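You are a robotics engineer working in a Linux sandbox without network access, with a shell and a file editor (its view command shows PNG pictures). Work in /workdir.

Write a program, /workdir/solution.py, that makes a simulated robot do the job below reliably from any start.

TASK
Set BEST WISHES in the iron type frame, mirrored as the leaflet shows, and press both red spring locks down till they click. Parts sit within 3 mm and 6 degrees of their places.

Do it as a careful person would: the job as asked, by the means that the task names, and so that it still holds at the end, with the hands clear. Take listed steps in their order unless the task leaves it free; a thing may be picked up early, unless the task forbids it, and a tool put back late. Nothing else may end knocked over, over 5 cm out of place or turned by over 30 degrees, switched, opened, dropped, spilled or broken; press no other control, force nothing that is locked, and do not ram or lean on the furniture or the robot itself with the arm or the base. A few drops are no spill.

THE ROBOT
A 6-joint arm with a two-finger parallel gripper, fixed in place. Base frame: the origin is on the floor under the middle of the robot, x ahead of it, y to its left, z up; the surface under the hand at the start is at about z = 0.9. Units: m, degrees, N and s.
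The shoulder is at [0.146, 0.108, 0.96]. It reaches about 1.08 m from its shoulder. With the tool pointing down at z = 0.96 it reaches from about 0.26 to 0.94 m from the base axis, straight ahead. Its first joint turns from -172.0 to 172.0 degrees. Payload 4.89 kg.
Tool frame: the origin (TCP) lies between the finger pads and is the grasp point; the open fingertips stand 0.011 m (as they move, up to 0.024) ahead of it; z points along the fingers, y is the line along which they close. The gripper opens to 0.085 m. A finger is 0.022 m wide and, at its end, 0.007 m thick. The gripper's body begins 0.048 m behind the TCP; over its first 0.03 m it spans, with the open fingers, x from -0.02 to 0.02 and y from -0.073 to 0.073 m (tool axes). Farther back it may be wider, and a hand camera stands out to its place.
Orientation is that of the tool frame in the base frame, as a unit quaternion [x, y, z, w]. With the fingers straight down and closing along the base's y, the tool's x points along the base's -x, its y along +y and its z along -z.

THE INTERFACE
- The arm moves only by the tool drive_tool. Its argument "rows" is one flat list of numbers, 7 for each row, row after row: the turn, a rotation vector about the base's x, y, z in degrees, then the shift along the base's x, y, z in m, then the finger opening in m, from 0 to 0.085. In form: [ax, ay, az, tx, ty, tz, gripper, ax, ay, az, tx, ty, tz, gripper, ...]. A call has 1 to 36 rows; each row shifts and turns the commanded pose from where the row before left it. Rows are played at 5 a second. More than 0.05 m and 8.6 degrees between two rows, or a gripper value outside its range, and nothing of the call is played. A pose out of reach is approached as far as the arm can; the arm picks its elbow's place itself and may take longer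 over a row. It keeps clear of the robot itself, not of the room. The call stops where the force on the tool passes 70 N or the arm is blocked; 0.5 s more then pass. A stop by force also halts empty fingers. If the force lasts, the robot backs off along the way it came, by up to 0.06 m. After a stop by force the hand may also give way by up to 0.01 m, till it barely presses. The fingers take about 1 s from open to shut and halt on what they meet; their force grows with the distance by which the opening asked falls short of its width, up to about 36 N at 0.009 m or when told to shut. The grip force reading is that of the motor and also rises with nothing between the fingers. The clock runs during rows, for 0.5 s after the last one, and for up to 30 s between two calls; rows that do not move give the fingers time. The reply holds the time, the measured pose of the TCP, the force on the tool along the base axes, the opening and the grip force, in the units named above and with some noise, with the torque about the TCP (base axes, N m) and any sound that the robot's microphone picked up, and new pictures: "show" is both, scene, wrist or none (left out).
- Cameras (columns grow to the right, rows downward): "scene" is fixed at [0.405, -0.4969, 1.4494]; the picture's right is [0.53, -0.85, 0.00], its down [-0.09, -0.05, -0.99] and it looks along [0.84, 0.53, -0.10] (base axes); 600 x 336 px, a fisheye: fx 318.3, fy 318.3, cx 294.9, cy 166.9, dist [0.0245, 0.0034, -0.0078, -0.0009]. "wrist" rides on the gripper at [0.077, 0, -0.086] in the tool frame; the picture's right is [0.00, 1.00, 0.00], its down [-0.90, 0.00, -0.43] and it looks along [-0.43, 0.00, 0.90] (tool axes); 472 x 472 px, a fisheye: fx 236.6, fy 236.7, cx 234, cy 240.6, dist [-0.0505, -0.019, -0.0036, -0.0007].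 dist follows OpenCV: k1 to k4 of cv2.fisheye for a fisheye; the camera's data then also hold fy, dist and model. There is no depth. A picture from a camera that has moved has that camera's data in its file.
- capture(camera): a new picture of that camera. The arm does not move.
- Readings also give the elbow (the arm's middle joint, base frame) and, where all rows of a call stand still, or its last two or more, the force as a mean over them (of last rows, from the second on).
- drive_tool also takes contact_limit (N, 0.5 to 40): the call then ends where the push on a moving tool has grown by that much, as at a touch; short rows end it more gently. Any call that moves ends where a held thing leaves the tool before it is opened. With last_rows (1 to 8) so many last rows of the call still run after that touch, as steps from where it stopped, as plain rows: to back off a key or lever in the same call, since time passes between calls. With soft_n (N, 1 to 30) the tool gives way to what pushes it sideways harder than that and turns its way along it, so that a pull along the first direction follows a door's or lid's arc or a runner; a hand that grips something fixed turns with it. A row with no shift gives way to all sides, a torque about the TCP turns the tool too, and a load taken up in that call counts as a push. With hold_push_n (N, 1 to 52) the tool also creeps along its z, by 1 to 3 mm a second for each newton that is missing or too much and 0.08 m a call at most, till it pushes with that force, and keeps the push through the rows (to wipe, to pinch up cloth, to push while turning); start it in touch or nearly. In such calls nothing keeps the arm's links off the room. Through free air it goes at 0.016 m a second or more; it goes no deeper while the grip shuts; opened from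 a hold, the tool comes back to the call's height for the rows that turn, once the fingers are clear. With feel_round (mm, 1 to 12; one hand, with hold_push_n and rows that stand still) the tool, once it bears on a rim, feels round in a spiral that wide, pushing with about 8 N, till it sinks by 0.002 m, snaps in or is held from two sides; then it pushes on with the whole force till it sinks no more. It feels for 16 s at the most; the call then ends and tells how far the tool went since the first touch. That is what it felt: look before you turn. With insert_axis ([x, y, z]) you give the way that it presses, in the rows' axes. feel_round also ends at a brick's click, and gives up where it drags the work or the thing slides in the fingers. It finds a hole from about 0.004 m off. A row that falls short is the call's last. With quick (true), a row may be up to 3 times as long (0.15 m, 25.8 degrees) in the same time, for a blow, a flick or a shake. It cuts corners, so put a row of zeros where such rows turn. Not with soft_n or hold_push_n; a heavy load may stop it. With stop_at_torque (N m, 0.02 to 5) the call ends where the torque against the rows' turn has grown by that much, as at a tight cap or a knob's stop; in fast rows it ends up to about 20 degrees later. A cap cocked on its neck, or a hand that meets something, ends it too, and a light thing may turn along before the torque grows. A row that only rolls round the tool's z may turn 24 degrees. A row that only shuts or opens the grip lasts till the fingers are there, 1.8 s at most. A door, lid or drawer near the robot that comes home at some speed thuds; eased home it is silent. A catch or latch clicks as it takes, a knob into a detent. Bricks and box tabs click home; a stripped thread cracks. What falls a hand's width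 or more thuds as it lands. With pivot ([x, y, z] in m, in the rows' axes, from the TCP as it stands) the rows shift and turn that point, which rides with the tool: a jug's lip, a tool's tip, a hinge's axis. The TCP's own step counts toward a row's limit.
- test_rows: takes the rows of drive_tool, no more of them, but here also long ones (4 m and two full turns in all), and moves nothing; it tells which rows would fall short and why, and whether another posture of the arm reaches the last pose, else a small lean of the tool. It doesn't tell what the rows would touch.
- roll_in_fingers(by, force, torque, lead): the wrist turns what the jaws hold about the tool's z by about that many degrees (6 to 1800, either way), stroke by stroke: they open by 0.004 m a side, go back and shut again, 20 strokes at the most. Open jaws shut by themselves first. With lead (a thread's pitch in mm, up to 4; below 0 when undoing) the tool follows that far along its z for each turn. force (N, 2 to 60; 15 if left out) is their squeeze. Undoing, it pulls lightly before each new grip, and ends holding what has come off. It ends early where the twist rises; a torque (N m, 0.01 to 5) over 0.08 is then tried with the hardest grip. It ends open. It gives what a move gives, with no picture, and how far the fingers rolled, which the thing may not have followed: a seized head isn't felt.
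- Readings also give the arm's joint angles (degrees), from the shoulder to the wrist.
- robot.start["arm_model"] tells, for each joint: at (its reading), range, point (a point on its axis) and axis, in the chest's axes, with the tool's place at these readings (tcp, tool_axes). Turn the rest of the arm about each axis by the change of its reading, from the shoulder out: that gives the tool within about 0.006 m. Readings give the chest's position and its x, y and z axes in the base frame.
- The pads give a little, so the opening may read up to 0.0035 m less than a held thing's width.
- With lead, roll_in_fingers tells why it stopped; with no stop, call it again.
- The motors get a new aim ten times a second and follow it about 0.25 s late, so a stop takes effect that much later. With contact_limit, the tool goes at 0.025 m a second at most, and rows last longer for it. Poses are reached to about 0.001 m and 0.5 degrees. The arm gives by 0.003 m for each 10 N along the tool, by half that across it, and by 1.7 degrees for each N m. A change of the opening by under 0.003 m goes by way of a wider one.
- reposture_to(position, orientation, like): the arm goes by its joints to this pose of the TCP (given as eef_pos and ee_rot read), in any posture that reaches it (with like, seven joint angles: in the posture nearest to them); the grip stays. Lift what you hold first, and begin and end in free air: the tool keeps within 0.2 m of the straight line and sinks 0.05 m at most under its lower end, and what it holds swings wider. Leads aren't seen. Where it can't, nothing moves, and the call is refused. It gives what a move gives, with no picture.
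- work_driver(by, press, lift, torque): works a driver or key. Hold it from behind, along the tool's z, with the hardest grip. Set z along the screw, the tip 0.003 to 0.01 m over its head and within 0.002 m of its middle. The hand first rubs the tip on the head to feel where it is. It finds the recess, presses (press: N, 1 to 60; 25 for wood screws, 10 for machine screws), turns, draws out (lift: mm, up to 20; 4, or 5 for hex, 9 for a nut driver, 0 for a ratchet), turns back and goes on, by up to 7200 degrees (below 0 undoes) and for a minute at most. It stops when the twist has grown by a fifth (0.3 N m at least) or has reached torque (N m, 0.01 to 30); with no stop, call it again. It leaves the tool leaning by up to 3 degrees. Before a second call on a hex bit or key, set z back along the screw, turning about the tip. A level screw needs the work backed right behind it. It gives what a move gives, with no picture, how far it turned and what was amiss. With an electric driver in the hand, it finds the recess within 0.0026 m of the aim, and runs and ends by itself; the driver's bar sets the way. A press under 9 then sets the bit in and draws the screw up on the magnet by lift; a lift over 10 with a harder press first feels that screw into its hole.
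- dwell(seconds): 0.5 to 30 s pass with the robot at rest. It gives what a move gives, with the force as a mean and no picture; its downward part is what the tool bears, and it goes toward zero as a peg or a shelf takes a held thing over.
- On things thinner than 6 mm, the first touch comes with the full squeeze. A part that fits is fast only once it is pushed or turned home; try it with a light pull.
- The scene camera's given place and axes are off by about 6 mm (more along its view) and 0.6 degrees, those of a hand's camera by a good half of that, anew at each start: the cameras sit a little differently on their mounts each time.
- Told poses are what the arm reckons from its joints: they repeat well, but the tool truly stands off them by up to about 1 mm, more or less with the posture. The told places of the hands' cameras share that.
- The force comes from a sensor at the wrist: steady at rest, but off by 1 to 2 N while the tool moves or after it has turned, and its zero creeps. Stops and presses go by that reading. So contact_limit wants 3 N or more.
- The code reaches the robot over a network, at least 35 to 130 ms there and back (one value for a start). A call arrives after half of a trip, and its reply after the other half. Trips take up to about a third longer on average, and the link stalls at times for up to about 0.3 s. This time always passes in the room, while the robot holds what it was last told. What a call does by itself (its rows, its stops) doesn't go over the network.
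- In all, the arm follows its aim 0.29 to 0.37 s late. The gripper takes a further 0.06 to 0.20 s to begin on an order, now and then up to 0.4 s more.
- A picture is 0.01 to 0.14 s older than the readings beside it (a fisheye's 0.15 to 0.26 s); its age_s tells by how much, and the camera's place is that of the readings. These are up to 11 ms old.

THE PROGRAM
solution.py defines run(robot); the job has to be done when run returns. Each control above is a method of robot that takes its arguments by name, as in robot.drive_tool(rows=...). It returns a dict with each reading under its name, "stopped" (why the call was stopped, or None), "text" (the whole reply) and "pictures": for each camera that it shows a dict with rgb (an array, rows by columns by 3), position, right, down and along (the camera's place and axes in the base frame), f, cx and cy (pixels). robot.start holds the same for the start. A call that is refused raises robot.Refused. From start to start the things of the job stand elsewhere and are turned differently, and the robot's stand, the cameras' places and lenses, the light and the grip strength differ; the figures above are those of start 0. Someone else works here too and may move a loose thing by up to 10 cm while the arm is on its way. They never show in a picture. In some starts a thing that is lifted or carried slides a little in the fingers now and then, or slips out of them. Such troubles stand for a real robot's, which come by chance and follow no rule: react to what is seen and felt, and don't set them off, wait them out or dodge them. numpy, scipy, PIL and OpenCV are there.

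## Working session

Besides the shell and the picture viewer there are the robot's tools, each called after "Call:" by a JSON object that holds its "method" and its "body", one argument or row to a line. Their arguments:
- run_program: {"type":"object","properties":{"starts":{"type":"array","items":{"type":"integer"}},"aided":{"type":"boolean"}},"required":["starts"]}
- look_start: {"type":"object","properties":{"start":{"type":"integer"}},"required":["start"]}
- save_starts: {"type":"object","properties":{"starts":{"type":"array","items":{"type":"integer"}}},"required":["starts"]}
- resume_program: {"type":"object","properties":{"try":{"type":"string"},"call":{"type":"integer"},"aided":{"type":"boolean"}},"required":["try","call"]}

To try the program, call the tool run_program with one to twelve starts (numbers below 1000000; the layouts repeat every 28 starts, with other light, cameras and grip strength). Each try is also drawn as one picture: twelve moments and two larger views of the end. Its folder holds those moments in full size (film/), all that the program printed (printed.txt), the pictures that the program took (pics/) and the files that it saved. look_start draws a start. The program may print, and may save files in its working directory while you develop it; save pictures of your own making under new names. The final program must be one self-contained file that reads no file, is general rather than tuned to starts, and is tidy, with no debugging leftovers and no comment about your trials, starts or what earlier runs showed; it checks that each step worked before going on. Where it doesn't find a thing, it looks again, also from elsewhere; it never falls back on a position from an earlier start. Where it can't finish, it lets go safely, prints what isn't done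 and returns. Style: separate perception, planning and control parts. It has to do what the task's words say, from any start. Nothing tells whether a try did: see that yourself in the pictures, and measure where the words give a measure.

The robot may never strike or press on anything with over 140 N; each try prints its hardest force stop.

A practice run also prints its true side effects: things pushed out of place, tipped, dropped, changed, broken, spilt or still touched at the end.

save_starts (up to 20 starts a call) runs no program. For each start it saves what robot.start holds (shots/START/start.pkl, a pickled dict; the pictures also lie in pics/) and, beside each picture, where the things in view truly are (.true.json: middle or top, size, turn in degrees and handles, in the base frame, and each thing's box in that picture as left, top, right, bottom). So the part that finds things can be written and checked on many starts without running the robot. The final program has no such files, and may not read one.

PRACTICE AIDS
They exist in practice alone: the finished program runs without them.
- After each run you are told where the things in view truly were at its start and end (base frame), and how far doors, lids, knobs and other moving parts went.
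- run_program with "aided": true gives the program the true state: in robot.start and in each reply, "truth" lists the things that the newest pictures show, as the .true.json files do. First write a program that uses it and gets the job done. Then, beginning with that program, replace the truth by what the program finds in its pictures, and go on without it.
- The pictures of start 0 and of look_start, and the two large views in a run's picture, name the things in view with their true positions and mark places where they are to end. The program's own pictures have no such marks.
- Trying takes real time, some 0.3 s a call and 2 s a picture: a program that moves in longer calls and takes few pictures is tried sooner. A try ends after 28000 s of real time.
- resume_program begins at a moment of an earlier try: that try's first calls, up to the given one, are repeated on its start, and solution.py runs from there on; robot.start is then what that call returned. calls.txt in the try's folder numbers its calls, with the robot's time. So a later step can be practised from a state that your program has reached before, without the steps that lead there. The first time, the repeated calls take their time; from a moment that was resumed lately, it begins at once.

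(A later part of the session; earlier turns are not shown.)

```bash
cd /workdir && ls && ls src tools runs && wc -l src/*.py && cat tools/mk.sh && cat src/0_head.py src/a_geometry.py src/b_view.py
```

```text
__pycache__
old
pics
runs
shots
solution.py
src
start0
tools
v
runs:
002_start1
003_start18
004_start18
005_start0
005_start1
005_start12
005_start6
006_start18
007_start2
008_start0
008_start1
008_start10
008_start11
008_start13
008_start14
008_start3
008_start4
008_start5
008_start7
008_start8
008_start9
009_start8
010_start8
011_start8
012_start8
013_start0
014_start0
014_start1
014_start5
015_start1
015_start4
015_start5
016_start1
016_start5
017_start12
017_start15
017_start5
017_start6
018_start16
018_start17
018_start19
019_start18

src:
0_head.py
a_geometry.py
b_view.py
c_frame.py
core0.py
d_parts.py
dev.py
e_kinematics.py
f_plan.py
g_arm.py
h_job.py
x_collect.py
x_drop.py
x_exp.py
x_exp2.py
x_roll.py
z_log.py

tools:
base.py
both.sh
bundle.py
cal.py
calls.py
cover.py
crops.py
drops.py
ds.py
ed.py
ff.py
fish.py
gl.py
gl2.py
gl3.py
inhand.py
layouts.pkl
leaf.py
mk.sh
mont.py
pics.py
plan.py
st.py
steps.py
t1.py
t10.py
t11.py
t12.py
t13.py
t14.py
t2.py
t3.py
t4.py
t5.py
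t6.py
t7.py
t8.py
t9.py
tr.sh
truths.py
    29 src/0_head.py
    69 src/a_geometry.py
   137 src/b_view.py
    93 src/c_frame.py
    65 src/core0.py
   495 src/d_parts.py
  1736 src/dev.py
    84 src/e_kinematics.py
   309 src/f_plan.py
    91 src/g_arm.py
   429 src/h_job.py
    30 src/x_collect.py
    35 src/x_drop.py
   103 src/x_exp.py
   114 src/x_exp2.py
    26 src/x_roll.py
    80 src/z_log.py
  3925 total
#!/bin/bash
# mk.sh [final | extra parts] : build solution.py
cd /workdir
cat src/0_head.py src/[a-h]_*.py > src/dev.py
if [ "$1" = final ]; then cp src/dev.py solution.py; else cat src/dev.py "$@" src/z_log.py > solution.py; fi
python -m py_compile solution.py && wc -l solution.py
import collections
import contextlib
import functools
import itertools

import cv2
import numpy as np
from scipy import ndimage
from scipy.optimize import least_squares
from scipy.spatial import ConvexHull
from scipy.spatial.transform import Rotation

PLATE = (90.0, 65.0, 13.0)      # half length, half width and height of the frame's plate
POCKET = (51.0, 27.8)           # half length and half width
NOTCH = (56.4, 6.3)
RIM = 23.0
CAMERA = np.array([77.0, 0.0, -86.0])       # the wrist camera's place in the tool frame
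CAMERA_AXIS = np.array([-0.43, 0.0, 0.90])
TRAY_FLOOR, TRAY_RIM = 4.0, 11.0
FLOORS = (0.0, TRAY_FLOOR, PLATE[2], RIM, 28.0, 36.0)     # heights that a part may rest on
WORK_AREA = ((-360.0, -245.0), (462.0, 310.0))      # round the frame; other people's things lie beyond
HEADROOM = 43.0
STILL = ((0, 0, 0), (0, 0, 0))
LEAFLET = (420.0, 310.0, 30.0)  # width, length up its slope, and how far it leans back
CHASE = (66.0, 41.0)
FINGER = 22.0
SURE = 0.83                     # the least score of a find that is relied on
READ = 0.72                     # the least score of a mark that counts as seen
ROWS = ("*BEST*", "WISHES")
# ----------------------------------------------------------------------------
# Geometry. Lengths are in millimetres and angles in degrees throughout.
# ----------------------------------------------------------------------------

UP = np.array([0.0, 0.0, 1.0])


def turn(vector):
    """The rotation matrix of a rotation vector."""
    return cv2.Rodrigues(np.radians(np.asarray(vector, float)))[0]


def turn_vector(matrix):
    return Rotation.from_matrix(matrix).as_rotvec(degrees=True)


def wrap(angle):
    return (angle + 180.0) % 360.0 - 180.0


def bearing(vector):
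    return float(np.degrees(np.arctan2(vector[1], vector[0])))


def unit(vectors):
    return vectors / np.maximum(np.linalg.norm(vectors, axis=-1, keepdims=True), 1e-9)


def towards(angle):
    return turn(UP * angle)[:, 0]


def apart(first, second):
    """The level distance between two points."""
    return float(np.linalg.norm((first - second)[:2]))


def lattice(*axes):
    """All combinations of the given coordinates, as rows."""
    return np.stack(np.meshgrid(*axes, indexing="ij"), -1).reshape(-1, len(axes)).astype(float)


class Pose:
    """A rigid placement; called on points, it maps them into its parent's axes."""

    def __init__(self, rotation=None, position=(0, 0, 0)):
        self.R = np.eye(3) if rotation is None else np.array(rotation, float)
        self.t = np.array(position, float)

    @staticmethod
    def level(position, yaw=0.0):
        return Pose(turn(UP * yaw), position)

    def __mul__(self, other):
        return Pose(self.R @ other.R, self(other.t))

    def __call__(self, points):
        return np.asarray(points, float) @ self.R.T + self.t

    def inverse(self):
        return Pose(self.R.T, -self.R.T @ self.t)

    def moved(self, shift, spin=(0, 0, 0)):
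        """Shifted along the parent's axes, and turned about them where it stands."""
        return Pose(turn(spin) @ self.R, self.t + shift)

    @property
    def yaw(self):
        return bearing(self.R[:, 0])
# ----------------------------------------------------------------------------
# Perception
# ----------------------------------------------------------------------------

def tool_pose(reply):
    return Pose(Rotation.from_quat(reply["ee_rot"]).as_matrix(), 1000 * np.array(reply["eef_pos"]))


def inkiness(light, warmth, size):
    """How much darker and colder than its surroundings each cell of a picture is."""
    dark = cv2.morphologyEx(np.log(np.maximum(light, 4)), cv2.MORPH_BLACKHAT, np.ones((size, size)))
    cold = cv2.morphologyEx(cv2.GaussianBlur(warmth, (0, 0), 1), cv2.MORPH_BLACKHAT, np.ones((13, 13)))
    return np.sqrt(dark * cold)


class View:
    """One picture of the wrist camera and the place that it was taken from."""

    def __init__(self, reply, mount=None, screened=lambda eye, point: False):
        self.screened = screened
        self.picture = picture = reply["pictures"]["wrist"]
        self.tool = tool_pose(reply)
        self.opening = 1000 * reply["grip_width"]
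        self.told_axes = np.array([picture[k] for k in ("right", "down", "along")], float).T
        self.rgb = np.asarray(picture["rgb"], np.float32)
        self.maps = {}
        told_offset = (1000 * np.array(picture["position"]) - self.tool.t) @ self.told_axes
        self.remount(np.r_[told_offset, 0, 0, 0] if mount is None else mount)

    def remount(self, mount):
        """Set the camera's offset from the TCP and its twist against its told axes."""
        self.mount = mount
        self.camera = Pose(self.told_axes, self.tool.t) * Pose(turn(mount[3:]), mount[:3])

    def project(self, points):
        local = (np.asarray(points, float) - self.camera.t) @ self.camera.R
        radius = np.maximum(np.hypot(local[..., 0], local[..., 1]), 1e-9)
        angle = np.minimum(np.arctan2(radius, local[..., 2]), 1.3)
        (k1, k2, k3, k4), square = self.picture["dist"], angle * angle
        scale = angle * (1 + square * (k1 + square * (k2 + square * (k3 + square * k4)))) / radius
        return np.stack([self.picture["cx"] + self.picture["f"] * scale * local[..., 0],
                         self.picture["cy"] + self.picture["fy"] * scale * local[..., 1]], -1)

    def feature(self, name):
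        if name not in self.maps:
            red, green, blue = np.moveaxis(self.rgb + 4, 2, 0)
            self.maps[name] = np.ascontiguousarray({
                "light": lambda: (red + green) / 2,
                "bare": lambda: red - 0.55 * blue,
                "ink": lambda: -np.log(np.maximum(red - 0.55 * blue, 1) + 8),
                "wood": lambda: red - blue,
                "warmth": lambda: np.log(red / blue),
                "red": lambda: red - green,
                "redness": lambda: np.log(red / green),
                "stain": self.stain,
                "blush": lambda: cv2.GaussianBlur(
                    np.clip(self.feature("redness") - self.wood_redness - 0.08, 0, 0.3), (0, 0), 2),
                "clear": self.unmasked}[name](), np.float32)
        return self.maps[name]

    def wood_redness(self):
        wood = (self.feature("warmth") > 0.25) & (self.feature("clear") > 0.5)
        return float(np.median(self.feature("redness")[wood])) if wood.any() else 0.15

    def stain(self):
        """How near each pixel is to small, dark and cold marks, such as ink makes on wood."""
        ink = inkiness(self.feature("bare"), self.feature("warmth"), 9) * self.feature("clear")
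        return cv2.GaussianBlur(cv2.dilate(np.minimum(ink, 0.6), np.ones((5, 5))), (0, 0), 2)

    def unmasked(self):
        """1 where the picture shows the room, 0 on the hand and outside the lens's circle."""
        mask = np.zeros(self.rgb.shape[:2], np.uint8)
        centre = int(self.picture["cx"]), int(self.picture["cy"])
        cv2.circle(mask, centre, min(mask.shape) // 2 - 10, 1, -1)
        for low, high in hand_boxes(self.opening)[:-2]:
            for ys in itertools.pairwise(np.linspace(low[1], high[1], 2 + int((high[1] - low[1]) / 20))):
                pixels = self.project(self.tool(lattice((low[0], high[0]), ys, (low[2], high[2]))))
                cv2.fillConvexPoly(mask, cv2.convexHull(np.round(pixels).astype(np.int32)), 0)
        return mask

    def at_pixels(self, name, pixels):
        flat = pixels.reshape(-1, pixels.shape[-2], 2).astype(np.float32)
        method = cv2.INTER_NEAREST if name == "clear" else cv2.INTER_CUBIC
        return cv2.remap(self.feature(name), flat, None, method).reshape(pixels.shape[:-1])

    def sample(self, name, points):
        return self.at_pixels(name, self.project(points))

    def shows(self, points):
        return self.sample("clear", np.atleast_2d(points)) > 0.5

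    def edges(self, name, points, along, outward, reach, sign=1):
        """Seek, across each modelled edge point, the steepest outward rise of a feature.

        Gives the pixels found, the picture's normals there and the slopes."""
        pixels = self.project(points)
        tangent = unit(self.project(points + 0.1 * along) - pixels)
        normal = tangent[:, ::-1] * [1, -1]
        normal *= np.sign(((self.project(points + 0.1 * outward) - pixels) * normal).sum(1))[:, None]
        steps = np.arange(-reach - 2, reach + 2.01, 0.25)
        line = pixels[:, None] + steps[:, None] * normal[:, None]
        profile = np.mean([self.at_pixels(name, line + side * tangent[:, None])
                           for side in (-1.5, -0.5, 0.5, 1.5)], 0)
        slope = 4 * sign * ndimage.gaussian_filter1d(profile, 2.5, axis=1, order=1, mode="nearest")
        peak = 8 + slope[:, 8:-8].argmax(1)
        before, top, after = (slope[np.arange(len(peak)), peak + k] for k in (-1, 0, 1))
        bend = np.minimum(before - 2 * top + after, -1e-6)
        offset = steps[peak] + 0.25 * np.clip(0.5 * (before - after) / bend, -1, 1)
        found = pixels + offset[:, None] * normal
        valid = (top >= before) & (top >= after) & (self.at_pixels("clear", found) > 0.5)
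        return found, normal, np.where(valid, top, 0)


def hand_boxes(opening):
    """Boxes (low and high corner, tool axes) that hold the fingers, their links, the body and the camera."""
    half, tip = opening / 2, fingertip_reach(opening)
    link = np.linspace(half + 31, 64 + half / 5, 4)
    finger = ((11, half, half + 7, tip - 14, tip), (11, half, half + 13, tip - 38, tip - 14),
              (19, half, half + 14, tip - 62, tip - 38), (14, half + 14, half + 22, tip - 62, tip - 41),
              (14, half + 22, link[0], tip - 54, tip - 45), (14, half, link[1], tip - 66, tip - 54),
              (14, 0, link[2], tip - 80, tip - 66), (14, 0, link[3], -100, tip - 80))
    boxes = [((-width, min(side * inner, side * outer), back), (width, max(side * inner, side * outer), front))
             for side in (-1, 1) for width, inner, outer, back, front in finger]
    return boxes + [((-20, -40, -78), (20, 40, -48)), ((-57, -45, -300), (44, 45, -78)),
                    ((44, -20, -130), (100, 20, -84))]


def fingertip_reach(opening):
    """How far the fingertips stand ahead of the TCP."""
    return float(np.interp(opening, (0, 20, 40, 60, 85), (23.7, 23.4, 21.7, 18.2, 11.0)))


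def box_points(low, high, spacing):
    """Points spread over the faces of a box."""
    points = lattice(*(np.linspace(a, b, 2 + int((b - a) / spacing)) for a, b in zip(low, high)))
    return points[(np.isclose(points, low) | np.isclose(points, high)).any(1)]
```

```bash
cd /workdir && cat src/c_frame.py src/d_parts.py
```

```text
def rim_points(half_x, half_y, z, margin, spacing=4.0):
    """Points on a level rectangle's sides, with their directions along and outward."""
    points, outward = [], []
    for side in (-1, 1):
        for x in np.linspace(margin - half_x, half_x - margin, max(2, int(2 * half_x / spacing))):
            points.append((x, side * half_y, z))
            outward.append((0, side, 0))
        for y in np.linspace(margin - half_y, half_y - margin, max(2, int(2 * half_y / spacing))):
            points.append((side * half_x, y, z))
            outward.append((side, 0, 0))
    outward = np.array(outward, float)
    return np.array(points, float), np.cross(outward, UP), outward


def search_frame(view, table, empty=True):
    """The frame's rough pose from its cold plate and brass label on warm wood, and a score."""
    cell, origin = 4.0, np.r_[view.camera.t[:2], table + PLATE[2]]
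    steps = cell * np.arange(-125, 126)
    points = (origin + lattice(steps, steps, [0])).reshape(len(steps), len(steps), 3)
    warmth = np.clip(view.sample("warmth", points), -0.2, 0.7)
    warmth[~view.shows(points)] = 0.3
    best = (-1.0, None)
    window = lattice(cell * np.arange(-35, 36), cell * np.arange(-35, 36), [0])
    for yaw in range(0, 360, 5):
        x, y, _ = np.moveaxis((window @ turn(UP * yaw)).reshape(71, 71, 3), 2, 0)
        inside = np.float32((abs(x) < PLATE[0] + 20) & (abs(y) < PLATE[1] + 20)
                            & (empty | (abs(x) > CHASE[0]) | (abs(y) > CHASE[1])))
        warm = (abs(x) > PLATE[0]) | (abs(y) > PLATE[1]) | ((abs(x) < 36) & (abs(y + 53.5) < 7.5))
        pattern = (warm - (warm * inside).sum() / inside.sum()) * inside
        pattern = (pattern / np.linalg.norm(pattern)).astype(np.float32)
        spread = (cv2.filter2D(warmth * warmth, -1, inside)
                  - cv2.filter2D(warmth, -1, inside) ** 2 / inside.sum())
        score = cv2.filter2D(warmth, -1, pattern) / np.sqrt(np.maximum(spread, 0.01 * inside.sum()))
        peak = np.unravel_index(score.argmax(), score.shape)
        if score[peak] > best[0]:
            best = (float(score[peak]), Pose.level(np.r_[points[peak][:2], table], yaw))
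    return best[1], best[0]


def frame_edges(view, frame, reach, empty):
    """The plate's outline, and the rim of the pocket if that is empty, as found in a view."""
    eye = frame.inverse()(view.camera.t)
    points, along, outward = rim_points(*PLATE, margin=12)
    use = ((eye - points) * outward).sum(1) < 10
    sets = [("wood", points[use], along[use], outward[use])]
    if empty:
        points, along, outward = rim_points(*POCKET, RIM, margin=3)
        use = (((eye - points) * outward).sum(1) < -12) & (abs(points[:, 1]) > NOTCH[1] + 2)
        sets.append(("light", points[use], along[use], outward[use]))
    found = []
    for name, points, along, outward in sets:
        pixels, normals, slopes = view.edges(
            name, frame(points), along @ frame.R.T, outward @ frame.R.T, reach)
        found.append(np.c_[points, pixels, normals][slopes > 4])
    return np.vstack(found)


def edge_errors(view, pose, edges):
    return ((view.project(pose(edges[:, :3])) - edges[:, 3:5]) * edges[:, 5:7]).sum(1)


def fit_frame(view, frame, reaches=(8, 3, 2)):
    """Refine the frame's pose in one view; None if its outline isn't there."""
    for reach in reaches:
        edges = frame_edges(view, frame, reach, empty=False)
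        if len(edges) < 40:
            return None
        fit = least_squares(
            lambda p: np.r_[edge_errors(view, frame.moved(p[:3], UP * p[3]), edges), 0.03 * p],
            np.zeros(4), loss="cauchy", f_scale=max(0.4, reach / 6))
        frame = frame.moved(fit.x[:3], UP * fit.x[3])
    fitting = abs(fit.fun[:len(edges)]) < 0.7
    on_ends = abs(edges[:, 0]) == PLATE[0]
    return frame if fitting.mean() > 0.6 and (fitting & on_ends).sum() > 8 else None


def calibrate(views, frame):
    """Fit the camera's mount and the empty frame's place to views from several sides."""
    mount = views[0].mount
    for reach in (10, 4, 2):
        edges = [frame_edges(view, frame, reach, empty=reach < 10) for view in views]

        def errors(p):
            placed = frame.moved(np.r_[p[6:8], 0], UP * p[8])
            for view in views:
                view.remount(mount + p[:6])
            return np.concatenate([edge_errors(v, placed, e) for v, e in zip(views, edges)] + [0.02 * p])

        fit = least_squares(errors, np.zeros(9), loss="cauchy", f_scale=max(0.4, reach / 6))
        residual = float(np.median(abs(errors(fit.x))))
        mount, frame = mount + fit.x[:6], frame.moved(np.r_[fit.x[6:8], 0], UP * fit.x[8])
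    return mount, frame, residual


def arc(x, y, radius_x, radius_y, start, end):
    angles = np.radians(np.linspace(start, end, 12))
    return list(zip(x + radius_x * np.cos(angles), y + radius_y * np.sin(angles)))


class Kind:
    """A sort of part. Its axes: origin in the middle of its top, x along the row, z up.

    It is known by a mark that reaches down from its top: a raised letter, or a red body."""

    def __init__(self, name, size, relief, strokes=(), symmetric=True):
        self.name, self.size = name, np.array(size, float)
        self.relief, self.symmetric, self.lettered = relief, symmetric, bool(strokes)
        self.half = self.size[:2] / 2 - 0.3
        self.span = np.ceil(self.half) + 4
        self.strokes = strokes

    @functools.cache
    def letter(self, blur):
        x, y = np.meshgrid(*(np.arange(-s, s + 0.05, 0.1) for s in self.span))
        face = np.clip(0.5 + 10 * (np.minimum(self.half[0] - abs(x), self.half[1] - abs(y)) - 0.9), 0, 1)
        lines = [np.round(10 * (np.array(s) + self.span)).astype(np.int32) for s in self.strokes]
        ink = face * cv2.polylines(np.zeros_like(face), lines, False, 1, 24)
        return cv2.GaussianBlur(cv2.pyrDown(np.float32(ink)), (0, 0), 5 * blur)

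    def ink(self, points, eye=(0, 0, 1e4), blur=0.5):
        """How much the raised letter hides points of the block's shoulder from an eye."""
        slant = (eye - points)[:, :2] / (eye[2] + self.relief)
        heights = np.linspace(0, self.relief, 3)[:, None, None]
        cells = np.float32(5 * (points[:, :2] + heights * slant + self.span))
        return cv2.remap(self.letter(round(blur, 1)), cells, None, cv2.INTER_LINEAR).max(0)

    def pattern(self, eye, spacing, blur):
        """Points on and round the mark, and how much of it an eye sees at each."""
        if self.lettered:
            points = lattice(*(np.linspace(-h, h, int(2 * h / spacing) + 2) for h in self.half), [-self.relief])
            return points, self.ink(points, eye, blur)
        middle = -UP * self.relief / 2
        sideways = unit(np.cross(eye - middle, (1, 0.01, 0)))
        axes = np.array([np.cross(sideways, unit(eye - middle)), sideways, unit(eye - middle)])

        def outline(*depths):
            corners = (lattice(*zip(-self.size[:2] / 2, self.size[:2] / 2), np.negative(depths)) - middle) @ axes.T
            return ConvexHull(corners[:, :2] / (1 - corners[:, 2:] / np.linalg.norm(eye - middle)))

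        def outside(hull):
            return (flat @ hull.equations[:, :2].T + hull.equations[:, 2]).max(1)

        red = outline(0, self.relief)
        flat = lattice(*(np.arange(a - 3, b + 3, spacing) for a, b in zip(red.min_bound, red.max_bound)))
        flat = flat[outside(red) < 3]
        distance = outside(red)
        if eye[2] < -self.relief > -self.size[2]:
            distance = np.maximum(distance, -outside(outline(self.relief, self.size[2])))
        return middle + flat @ axes[:2], 0.5 - 0.5 * np.tanh(0.85 * distance / blur)


def block(name, width, *strokes, symmetric=False):
    return Kind(name, (width, 21, 23), 1.5, strokes, symmetric)


def across(y):
    return [(-12, y), (12, y)]


def upright(x):
    return [(x, -12), (x, 12)]


S_HALF = arc(0, 4.1, 4.55, 3.9, 158, -55) + [(0, 0)]
LETTERS = {kind.name: kind for kind in (
    block("B", 14.8, upright(4.95), [(6, 8)] + arc(-0.4, 4.1, 3.9, 3.9, 90, 270) + [(5, 0.2)],
          arc(-0.85, -3.9, 4.1, 4.1, 90, 270) + [(6, -8)]),
    block("E", 13.0, upright(4.05), across(8), across(-8), [(4, 0), (-2.7, 0)]),
    block("H", 16.0, upright(-5.55), upright(5.55), across(0), symmetric=True),
    block("I", 8.2, upright(0), symmetric=True),
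    block("L", 12.2, upright(3.65), across(-8)),
    block("O", 15.6, arc(0, 2.6, 5.4, 5.4, 0, 180) + arc(0, -2.6, 5.4, 5.4, 180, 360) + [(5.4, 2.6)],
          symmetric=True),
    block("S", 13.9, S_HALF, -np.array(S_HALF), symmetric=True),
    block("T", 14.4, across(8), upright(0)[:1] + [(0, 8)]),
    block("W", 22.0, [(-8.9, 10), (-4.2, -8.8), (0, 7.0), (4.2, -8.8), (8.9, 10)]),
    block("*", 15.1, [(0, 5.6), (4.7, 0), (0, -5.6), (-4.7, 0), (0, 5.6)], arc(0, 0, 3, 3, 0, 360),
          symmetric=True))}
LOCK = Kind("lock", (14, 21, 21), 5.0)
BAR = Kind("bar", (112, 12, 15), 15.0)


class Part:
    """A part's kind and pose, and how well the pictures agree with that."""

    def __init__(self, kind, pose, score=0.0):
        self.kind, self.pose, self.score = kind, pose, score

    @property
    def size(self):
        return self.kind.size

    @property
    def centre(self):
        return self.pose((0, 0, -self.size[2] / 2))

    @property
    def box(self):
        width, depth, height = self.size
        return self.pose, (-width / 2, -depth / 2, -height), (width / 2, depth / 2, 0)

    @property
    def tumbles(self):
        """How many quarter turns it takes to stand the part up."""
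        return round(1 - self.pose.R[2, 2])

    @property
    def is_certain(self):
        """Whether the find can be relied on; a fallen part is only kept after a close look."""
        return self.score > SURE or self.tumbles > 0

    def reach(self, direction):
        """How far the part extends from its centre along a direction."""
        return float(abs(direction @ self.pose.R) @ self.size / 2)

    @property
    def evidence(self):
        """The score weighed by the mark's area, so that a whole letter beats one of its strokes."""
        return -np.log(1 - min(self.score, 0.97) ** 2) * np.sqrt(self.kind.half.prod())

    def moved(self, shift, spin=(0, 0, 0)):
        return type(self)(self.kind, self.pose.moved(shift, spin), self.score)

    def within(self, parent):
        return type(self)(self.kind, parent * self.pose, self.score)


class Propped(Part):
    """A part that rests at a slant. All that is known of it is a level box that holds it."""

    HEIGHT = 23.0
    tumbles = 3

    @property
    def size(self):
        return np.array([max(self.kind.size[0], 42), 42, self.HEIGHT])


def part_at(kind, rotation, centre, score=0.0):
    return Part(kind, Pose(rotation, centre + rotation[:, 2] * kind.size[2] / 2), score)


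def standardised(values):
    values = values - values.mean(-1, keepdims=True)
    return values / np.maximum(np.linalg.norm(values, axis=-1, keepdims=True), 1e-6)


class Match:
    """Compares a view with the way that a part's mark should look in it."""

    def __init__(self, view, part, blur=0.0):
        self.view, self.lettered = view, part.kind.lettered
        eye = part.pose.inverse()(view.camera.t)
        pixel = np.linalg.norm(eye) / view.picture["f"]
        facing = unit(eye) if self.lettered else unit(view.camera.t - part.pose.t)
        self.usable = facing[2] > 0.45 and not view.screened(view.camera.t, part.pose.t)
        if self.usable:
            points, pattern = part.kind.pattern(eye, max(0.5, pixel), np.hypot(0.75 * pixel, blur))
            clear = view.shows(part.pose(points))
            self.usable = clear.mean() > (0.85 if self.lettered else 0.5)
        if self.usable:
            self.points = points[clear]
            x, y = self.points[:, :2].T
            shading = [x ** 0, x, y, x * x, x * y, y * y] if self.lettered else [x ** 0]
            self.shading = np.linalg.qr(np.transpose(shading))[0]
            self.mark = pattern[clear] > pattern[clear].mean()
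            self.pattern = self.detail(pattern[clear])

    def detail(self, values):
        """What is left of some values without their smooth shading, scaled to unit length."""
        return unit(values - self.shading @ (values @ self.shading))

    def errors(self, pose):
        return self.detail(self.view.sample("ink" if self.lettered else "redness", pose(self.points))) - self.pattern

    def score(self, pose):
        return float(1 - (self.errors(pose) ** 2).sum() / 2)


def usable_matches(views, part, blur=0.0):
    return [match for match in (Match(view, part, blur) for view in views) if match.usable]


def agreement(matches, pose):
    """The views' mean score for a pose; the nearest of them count the most."""
    weights = [np.linalg.norm(match.view.camera.t - pose.t) ** -6 for match in matches]
    return float(np.average([match.score(pose) for match in matches], weights=weights)) if matches else 0.0


def fit_part(views, part, freedoms, blur=0.0):
    """Refine a part's pose. Each freedom is a row of a shift and a turn, as large as is likely."""
    matches = usable_matches(views, part, blur)
    if not matches:
        return Part(part.kind, part.pose)

    def placed(amounts):
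        return part.pose.moved(*np.split(amounts @ freedoms, 2))

    def errors(amounts):
        return np.concatenate([m.errors(placed(amounts)) for m in matches] + [0.02 * amounts])

    def slopes(amounts):
        return np.array([errors(amounts + step) - errors(amounts - step)
                         for step in 0.04 * np.eye(len(amounts))]).T / 0.08

    pose = placed(least_squares(errors, np.zeros(len(freedoms)), slopes, xtol=1e-3, ftol=1e-4, max_nfev=15).x)
    return Part(part.kind, pose, agreement(matches, pose))


def freedoms(*rows):
    return np.array(rows, float)


SLIDING = freedoms((3, 0, 0, 0, 0, 0), (0, 3, 0, 0, 0, 0), (0, 0, 0, 0, 0, 8))
STANDING = np.vstack([SLIDING, (0, 0, 3, 0, 0, 0)])
NUDGING = freedoms((0.7, 0, 0, 0, 0, 0), (0, 0.7, 0, 0, 0, 0), (0, 0, 0.7, 0, 0, 0))


def level_grid(centre, z, reach, cell=1.0):
    steps = np.arange(-reach, reach + cell / 2, cell)
    return (lattice(steps, steps, [z]) + [*centre[:2], 0]).reshape(len(steps), len(steps), 3)


def peaks(strength, least, spacing):
    """Row and column of each local maximum over a least strength, the strongest first."""
    found = np.argwhere((strength == ndimage.maximum_filter(strength, spacing)) & (strength > least))
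    return found[np.argsort(-strength[tuple(found.T)])]


@functools.cache
def letter_bank():
    """Each letter at each turn, on a patch of 29 by 29 mm: labels, masks and patterns."""
    patch = level_grid((0, 0), 0, 14).reshape(-1, 3)
    labels, masks, patterns = [], [], []
    for kind in LETTERS.values():
        for yaw in range(0, 180 if kind.symmetric else 360, 10):
            local = patch @ turn(UP * yaw)
            mask = (abs(local[:, :2]) <= kind.half).all(1)
            pattern = np.zeros(len(patch))
            pattern[mask] = standardised(kind.ink(local[mask], blur=0.8))
            labels.append((kind, yaw))
            masks.append(mask)
            patterns.append(pattern)
    return labels, np.float32(masks).T, np.float32(patterns).T


def find_letters(view, grid):
    """Upright blocks whose tops lie about at the height of a level grid of 1 mm."""
    light = view.sample("bare", grid)
    ink = cv2.GaussianBlur(inkiness(light, view.sample("warmth", grid), 7) * view.shows(grid), (0, 0), 4)
    labels, masks, patterns = letter_bank()
    windows = np.lib.stride_tricks.sliding_window_view(np.pad(light - light.mean(), 19, "edge"), (29, 29))
    found = []
    for row, column in peaks(ink, 0.02, 13)[:60]:
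        patches = windows[row:row + 11, column:column + 11].reshape(121, -1)
        spread = (patches ** 2) @ masks - (patches @ masks) ** 2 / masks.sum(0)
        scores = -(patches @ patterns) / np.sqrt(np.maximum(spread, 9 * masks.sum(0)))
        guesses = {}
        for index in np.argsort(scores.max(0))[-30:]:
            (kind, yaw), place = labels[index], scores[:, index].argmax()
            position = grid[row, column] + [place // 11 - 5, place % 11 - 5, 0]
            guesses[kind] = Part(kind, Pose.level(position, yaw), scores[place, index])
        guesses = sorted((g for g in guesses.values() if g.score > 0.55), key=lambda g: -g.evidence)
        found += [fit_part([view], guess, SLIDING) for guess in guesses[:2] if has_colours(view, guess)]
    return distinct(part for part in found if part.score > 0.75 and has_ends(view, part))


def has_ends(view, part):
    """Whether a letter's strokes stop where they should, as the line of an edge would not."""
    match = Match(view, part)
    slid = [match.score(part.pose.moved(part.pose.R[:, 1] * way)) for way in (-9, 9)] if match.usable else [1]
    return max(slid) < part.score - 0.12


def find_red_parts(view, grid):
    """Locks and bars whose tops lie about at the height of a level grid of 1 mm."""
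    redness = cv2.GaussianBlur(view.sample("redness", grid), (0, 0), 1.5)
    clear = view.shows(grid)
    count, blobs = cv2.connectedComponents(np.uint8(clear & (redness > view.wood_redness + 0.16)))
    found = []
    for cells in (np.argwhere(blobs == k) for k in range(1, count)):
        if not 120 < len(cells) < 4000:
            continue
        spreads, axes = np.linalg.eigh(np.cov(cells.T))
        position, yaw = grid[0, 0] + [*cells.mean(0), 0], bearing(axes[:, 1])
        if spreads[1] > 20 ** 2:
            guesses = [Part(BAR, Pose.level(position, yaw))]
        else:
            guesses = [Part(LOCK, Pose.level(position, yaw + k)) for k in (0, 45, 90, 135)]
        found += [fit_part([view], fit_part([view], g, SLIDING, blur=2), SLIDING) for g in guesses]
    return distinct(part for part in found if part.score > 0.75 and has_colours(view, part))


def has_colours(view, part):
    """Whether a mark is dark on warm wood if it is a letter, and as red as it should be if not."""
    match = Match(view, part)
    if not match.usable:
        return False
    points = part.pose(match.points)
    mark, ground = points[match.mark], points[~match.mark]
    if part.kind.lettered:
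        return (view.sample("warmth", ground).mean() > 0.15
                and view.sample("bare", mark).mean() < 0.8 * view.sample("bare", ground).mean())
    excess = np.median(view.sample("redness", mark)) - view.wood_redness
    return excess > 0.45 if part.kind is LOCK else 0.12 < excess < 0.6


def triangulate(first, views, part, table):
    """Slide a part along its ray in the first view till all views agree, and refine it there."""
    ray, level = part.pose.t - first.camera.t, table + part.kind.size[2]
    tries = [part.moved(ray * (z - part.pose.t[2]) / ray[2]) for z in level + np.arange(-3, 38, 1.0)]
    matches = usable_matches(views, part, blur=0.7)
    scores = np.array([[m.score(t.pose) for m in matches] for t in tries])
    best = (np.maximum(scores, 0.4) ** 2).sum(1).argmax()
    agreeing, drop = [m.view for m, score in zip(matches, scores[best]) if score > 0.55], np.inf
    if len(agreeing) > 1:
        part = fit_part(agreeing, tries[best], STANDING)
        drop = min((part.pose.t[2] - level - floor for floor in FLOORS), key=abs)
    if abs(drop) < 2.5:
        part = fit_part(agreeing, part.moved(-ray * drop / ray[2]), SLIDING)
    return Part(part.kind, part.pose, agreement(usable_matches(views, part), part.pose) * (1 if abs(drop) < 2.5 else 0.87))


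def find_parts(views, table, centre=None, reach=190):
    """The upright parts that the views show, under each camera or round a given centre."""
    found = []
    for view in views:
        grid = level_grid(view.camera.t if centre is None else centre, table + 23, reach)
        for part in find_letters(view, grid) + find_red_parts(view, grid):
            if not any(p.kind is part.kind and p.score > 0.85 and apart(p.centre, part.centre) < 6 for p in found):
                found.append(triangulate(view, views, part, table))
    return distinct(part for part in found if part.score > 0.76)


def side_kernels(half, yaw):
    """For each side of a level rectangle, its outward direction and a kernel that averages along it."""
    local = (level_grid((0, 0), 0, 17) @ turn(UP * yaw))[..., :2]
    for axis, side in itertools.product((0, 1), (-1, 1)):
        line = (np.clip(1 - abs(local[..., axis] - side * half[axis]), 0, 1)
                * np.clip(half[1 - axis] - 1 - abs(local[..., 1 - axis]), 0, 1))
        yield np.float32(side * turn(UP * yaw)[:2, axis]), np.float32(line / line.sum())


def find_plain_faces(views, grid, half, step):
    """Poses and contrasts of rectangles on a level grid that are brighter than all round them.

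    For each side, those views count the most that look at the shaded wall under it."""
    slopes, weights = 0, 0
    for view in views:
        sight = np.float32(np.moveaxis(unit(view.camera.t - grid), 2, 0))
        trust = cv2.erode(np.float32(view.shows(grid)), np.ones((5, 5))) * sight[2] ** 3
        weight = trust * np.r_[0.9 * sight[:2] / np.maximum(np.hypot(*sight[:2]), 0.3), np.ones_like(sight[2:])]
        light = cv2.GaussianBlur(np.log(np.maximum(view.sample("light", grid), 4)), (0, 0), 0.8)
        slopes, weights = slopes + weight[:, None] * np.clip(np.gradient(light), -0.09, 0.09), weights + weight

    def fall(outward, kernel):
        blend = np.float32([*outward, 1])
        slope = np.tensordot(np.outer(blend, outward), slopes) / (np.tensordot(blend, weights, 1) + 0.05)
        return np.maximum(cv2.filter2D(-slope, -1, kernel), 0)

    yaws = np.arange(0, 90 if np.ptp(half) < 0.5 else 180, step)
    contrast = np.array([np.prod([fall(*side) for side in side_kernels(half, yaw)], 0) ** 0.25 for yaw in yaws])
    return [(Pose.level(grid[i, j], yaws[contrast[:, i, j].argmax()]), float(contrast[:, i, j].max()))
            for i, j in peaks(contrast.max(0), 0.055, 15)]


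TURNS = np.round(Rotation.create_group("O").as_matrix())
ON_SIDE, ON_END, ON_FACE = turn((0, 90, 0)), turn((90, 0, 0)), turn((180, 0, 0))
RESTS = (ON_SIDE, ON_END, ON_FACE)


def is_plain_wood(views, face):
    points = face(lattice((-3, 0, 3), (-6, 0, 6), [0]))
    seeing = [view for view in views if view.shows(points).all()]
    warmth = [view.sample("warmth", points).min() for view in seeing]
    redness = [view.sample("redness", points).mean() - view.wood_redness for view in seeing]
    return len(seeing) > 1 and np.median(warmth) > 0.08 and np.median(redness) < 0.12


def find_lying_blocks(views, kind, rests, feet, centre, reach):
    """Blocks of a kind's size that rest with plain wood on top; their letters are not read yet."""
    found = []
    for rest, foot in itertools.product(rests, feet):
        half = abs(rest) @ (kind.size - UP * kind.relief) / 2
        height = abs(rest[2]) @ kind.size
        grid = level_grid(centre, foot + height, reach)
        for face, contrast in find_plain_faces(views, grid, half[:2], 7.5 if reach > 50 else 2.5):
            if is_plain_wood(views, face):
                found.append(part_at(kind, face.R @ rest, face.t - UP * height / 2, 5 * contrast))
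    return found


def find_marks(views, kind, table, centre, reach):
    """Places where the views agree on some ink, or on red, each with its strength."""
    layers = np.array([level_grid(centre, table + z, reach, 2) for z in range(3, 28, 4)])
    total, weight = 0, 0.1
    for view in views:
        trust = view.shows(layers) * unit(view.camera.t - layers)[..., 2] ** 3
        total, weight = total + trust * view.sample("stain" if kind.lettered else "blush", layers), weight + trust
    strength = total / weight
    blobs, count = ndimage.label(strength > (0.18 if kind.lettered else 0.09))
    return [(np.average(layers[blobs == k], 0, strength[blobs == k] ** 4), strength[blobs == k].max())
            for k in range(1, count + 1)]


def fit_lying_red(views, kind, feet, mark):
    """The way of lying flat that best explains the red round a point."""
    guesses = []
    rests, yaws = ([np.eye(3), ON_END], range(0, 180, 6)) if kind is BAR else (RESTS, range(0, 360, 20))
    for rest, yaw, foot in itertools.product(rests, yaws, feet):
        rotation = turn(UP * yaw) @ rest
        centre = mark - rotation[:, 2] * (kind.size[2] - kind.relief) / 2
        guess = part_at(kind, rotation, np.r_[centre[:2], foot + abs(rest[2]) @ kind.size / 2])
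        guess.score = agreement(usable_matches(views, guess, blur=2.5), guess.pose)
        guesses.append(guess)
    guesses.sort(key=lambda guess: -guess.score)
    for blur, count in ((2.5, 12), (1, 6), (0, 4), (0, 2)):
        guesses = sorted((fit_part(views, g, SLIDING, blur) for g in guesses[:count]), key=lambda g: -g.score)
    return guesses[0]


def on_plate(frame, point):
    return bool(np.all(abs(frame.inverse()(point))[:2] < PLATE[:2]))


def find_fallen(views, kind, frame, centre, reach, rests, known):
    """Parts of a kind that lie flat or are propped up, away from known places; the likeliest first."""
    table = frame.t[2]
    feet = table + np.array(FLOORS[:6 if reach < 200 and apart(centre, frame.t) < 150 else 2])
    found = find_lying_blocks(views, kind, rests, feet, centre, reach) if kind.lettered else []
    for mark, strength in find_marks(views, kind, table, centre, reach):
        if known(mark):
            continue
        yaw = frame.yaw
        if not kind.lettered:
            flat = fit_lying_red(sorted(views, key=lambda v: apart(v.camera.t, mark))[:6], kind, feet, mark)
            found += [flat] * (flat.score > SURE)
            mark, yaw = flat.centre, flat.pose.yaw if kind is BAR else yaw
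        top = table + Propped.HEIGHT + 17 * on_plate(frame, mark)
        found.append(Propped(kind, Pose.level((*mark[:2], top), yaw), min(strength, 0.5) / 2))
    borne = [p for p in found if (p.centre[2] - p.reach(UP) > table + TRAY_RIM) == on_plate(frame, p.centre)]
    return sorted((part for part in borne if not known(part.centre)), key=lambda part: -part.score)


def read_lying_block(views, block):
    """The block as its letter shows it to lie; as it was if no view shows a letter."""
    guesses = [part_at(kind, block.pose.R @ rotation, block.centre)
               for kind in LETTERS.values() for rotation in TURNS]
    guesses = [g for g in guesses if g.tumbles == 1 and all(
        abs(g.reach(axis) - block.reach(axis)) < 1.6 for axis in block.pose.R.T)]
    fits = [fit_part(views, fit_part(views, guess, NUDGING, blur=1), NUDGING) for guess in guesses]
    fits = [f for f in fits if f.score > READ and np.linalg.norm(f.centre - block.centre) < 4
            and any(has_colours(view, f) for view in views)]
    best = max(fits, key=lambda f: f.evidence, default=block)
    shift = best.pose.R[:, 2] * best.kind.relief / 2 if fits else 0
    square = max((block.pose.R @ rotation for rotation in TURNS), key=lambda R: np.trace(R.T @ best.pose.R))
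    return part_at(best.kind, square, block.centre + shift, best.score)


def find_leaflet(views, frame):
    """The pose of the middle of the leaflet's lower edge, where warm wood gives way to paper."""
    best = (-np.inf, None)
    xs, ys = np.arange(-360, 361, 4), np.arange(60, 280, 2)
    for yaw in range(-6, 7, 2):
        pose = frame * Pose.level((0, 0, 0), yaw)
        points = pose(lattice(xs, ys, [0])).reshape(len(xs), len(ys), 3)
        total, weight = 0, 1e-3
        for view in views:
            warmth = np.clip(view.sample("warmth", points), 0.1, 0.35)
            trust = view.shows(points) * unit(view.camera.t - points)[..., 2] ** 4
            trust = np.minimum(trust[:, :-4], trust[:, 4:])
            total, weight = total + trust * (warmth[:, :-4] - warmth[:, 4:]), weight + trust
        drop = ndimage.uniform_filter1d(total / weight, int(LEAFLET[0] / 4), axis=0, mode="constant")
        drop = ndimage.gaussian_filter1d(drop, 1, axis=1)
        i, j = np.unravel_index(drop.argmax(), drop.shape)
        if drop[i, j] > best[0]:
            best = (drop[i, j], Pose(pose.R, points[i, j + 2]))
    return best[1]


def distinct(parts):
    """The best of each cluster of parts found at one place."""
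    kept = []
    for part in sorted(parts, key=lambda p: -p.evidence):
        if all(apart(part.centre, other.centre) > 11 for other in kept):
            kept.append(part)
    return kept
```

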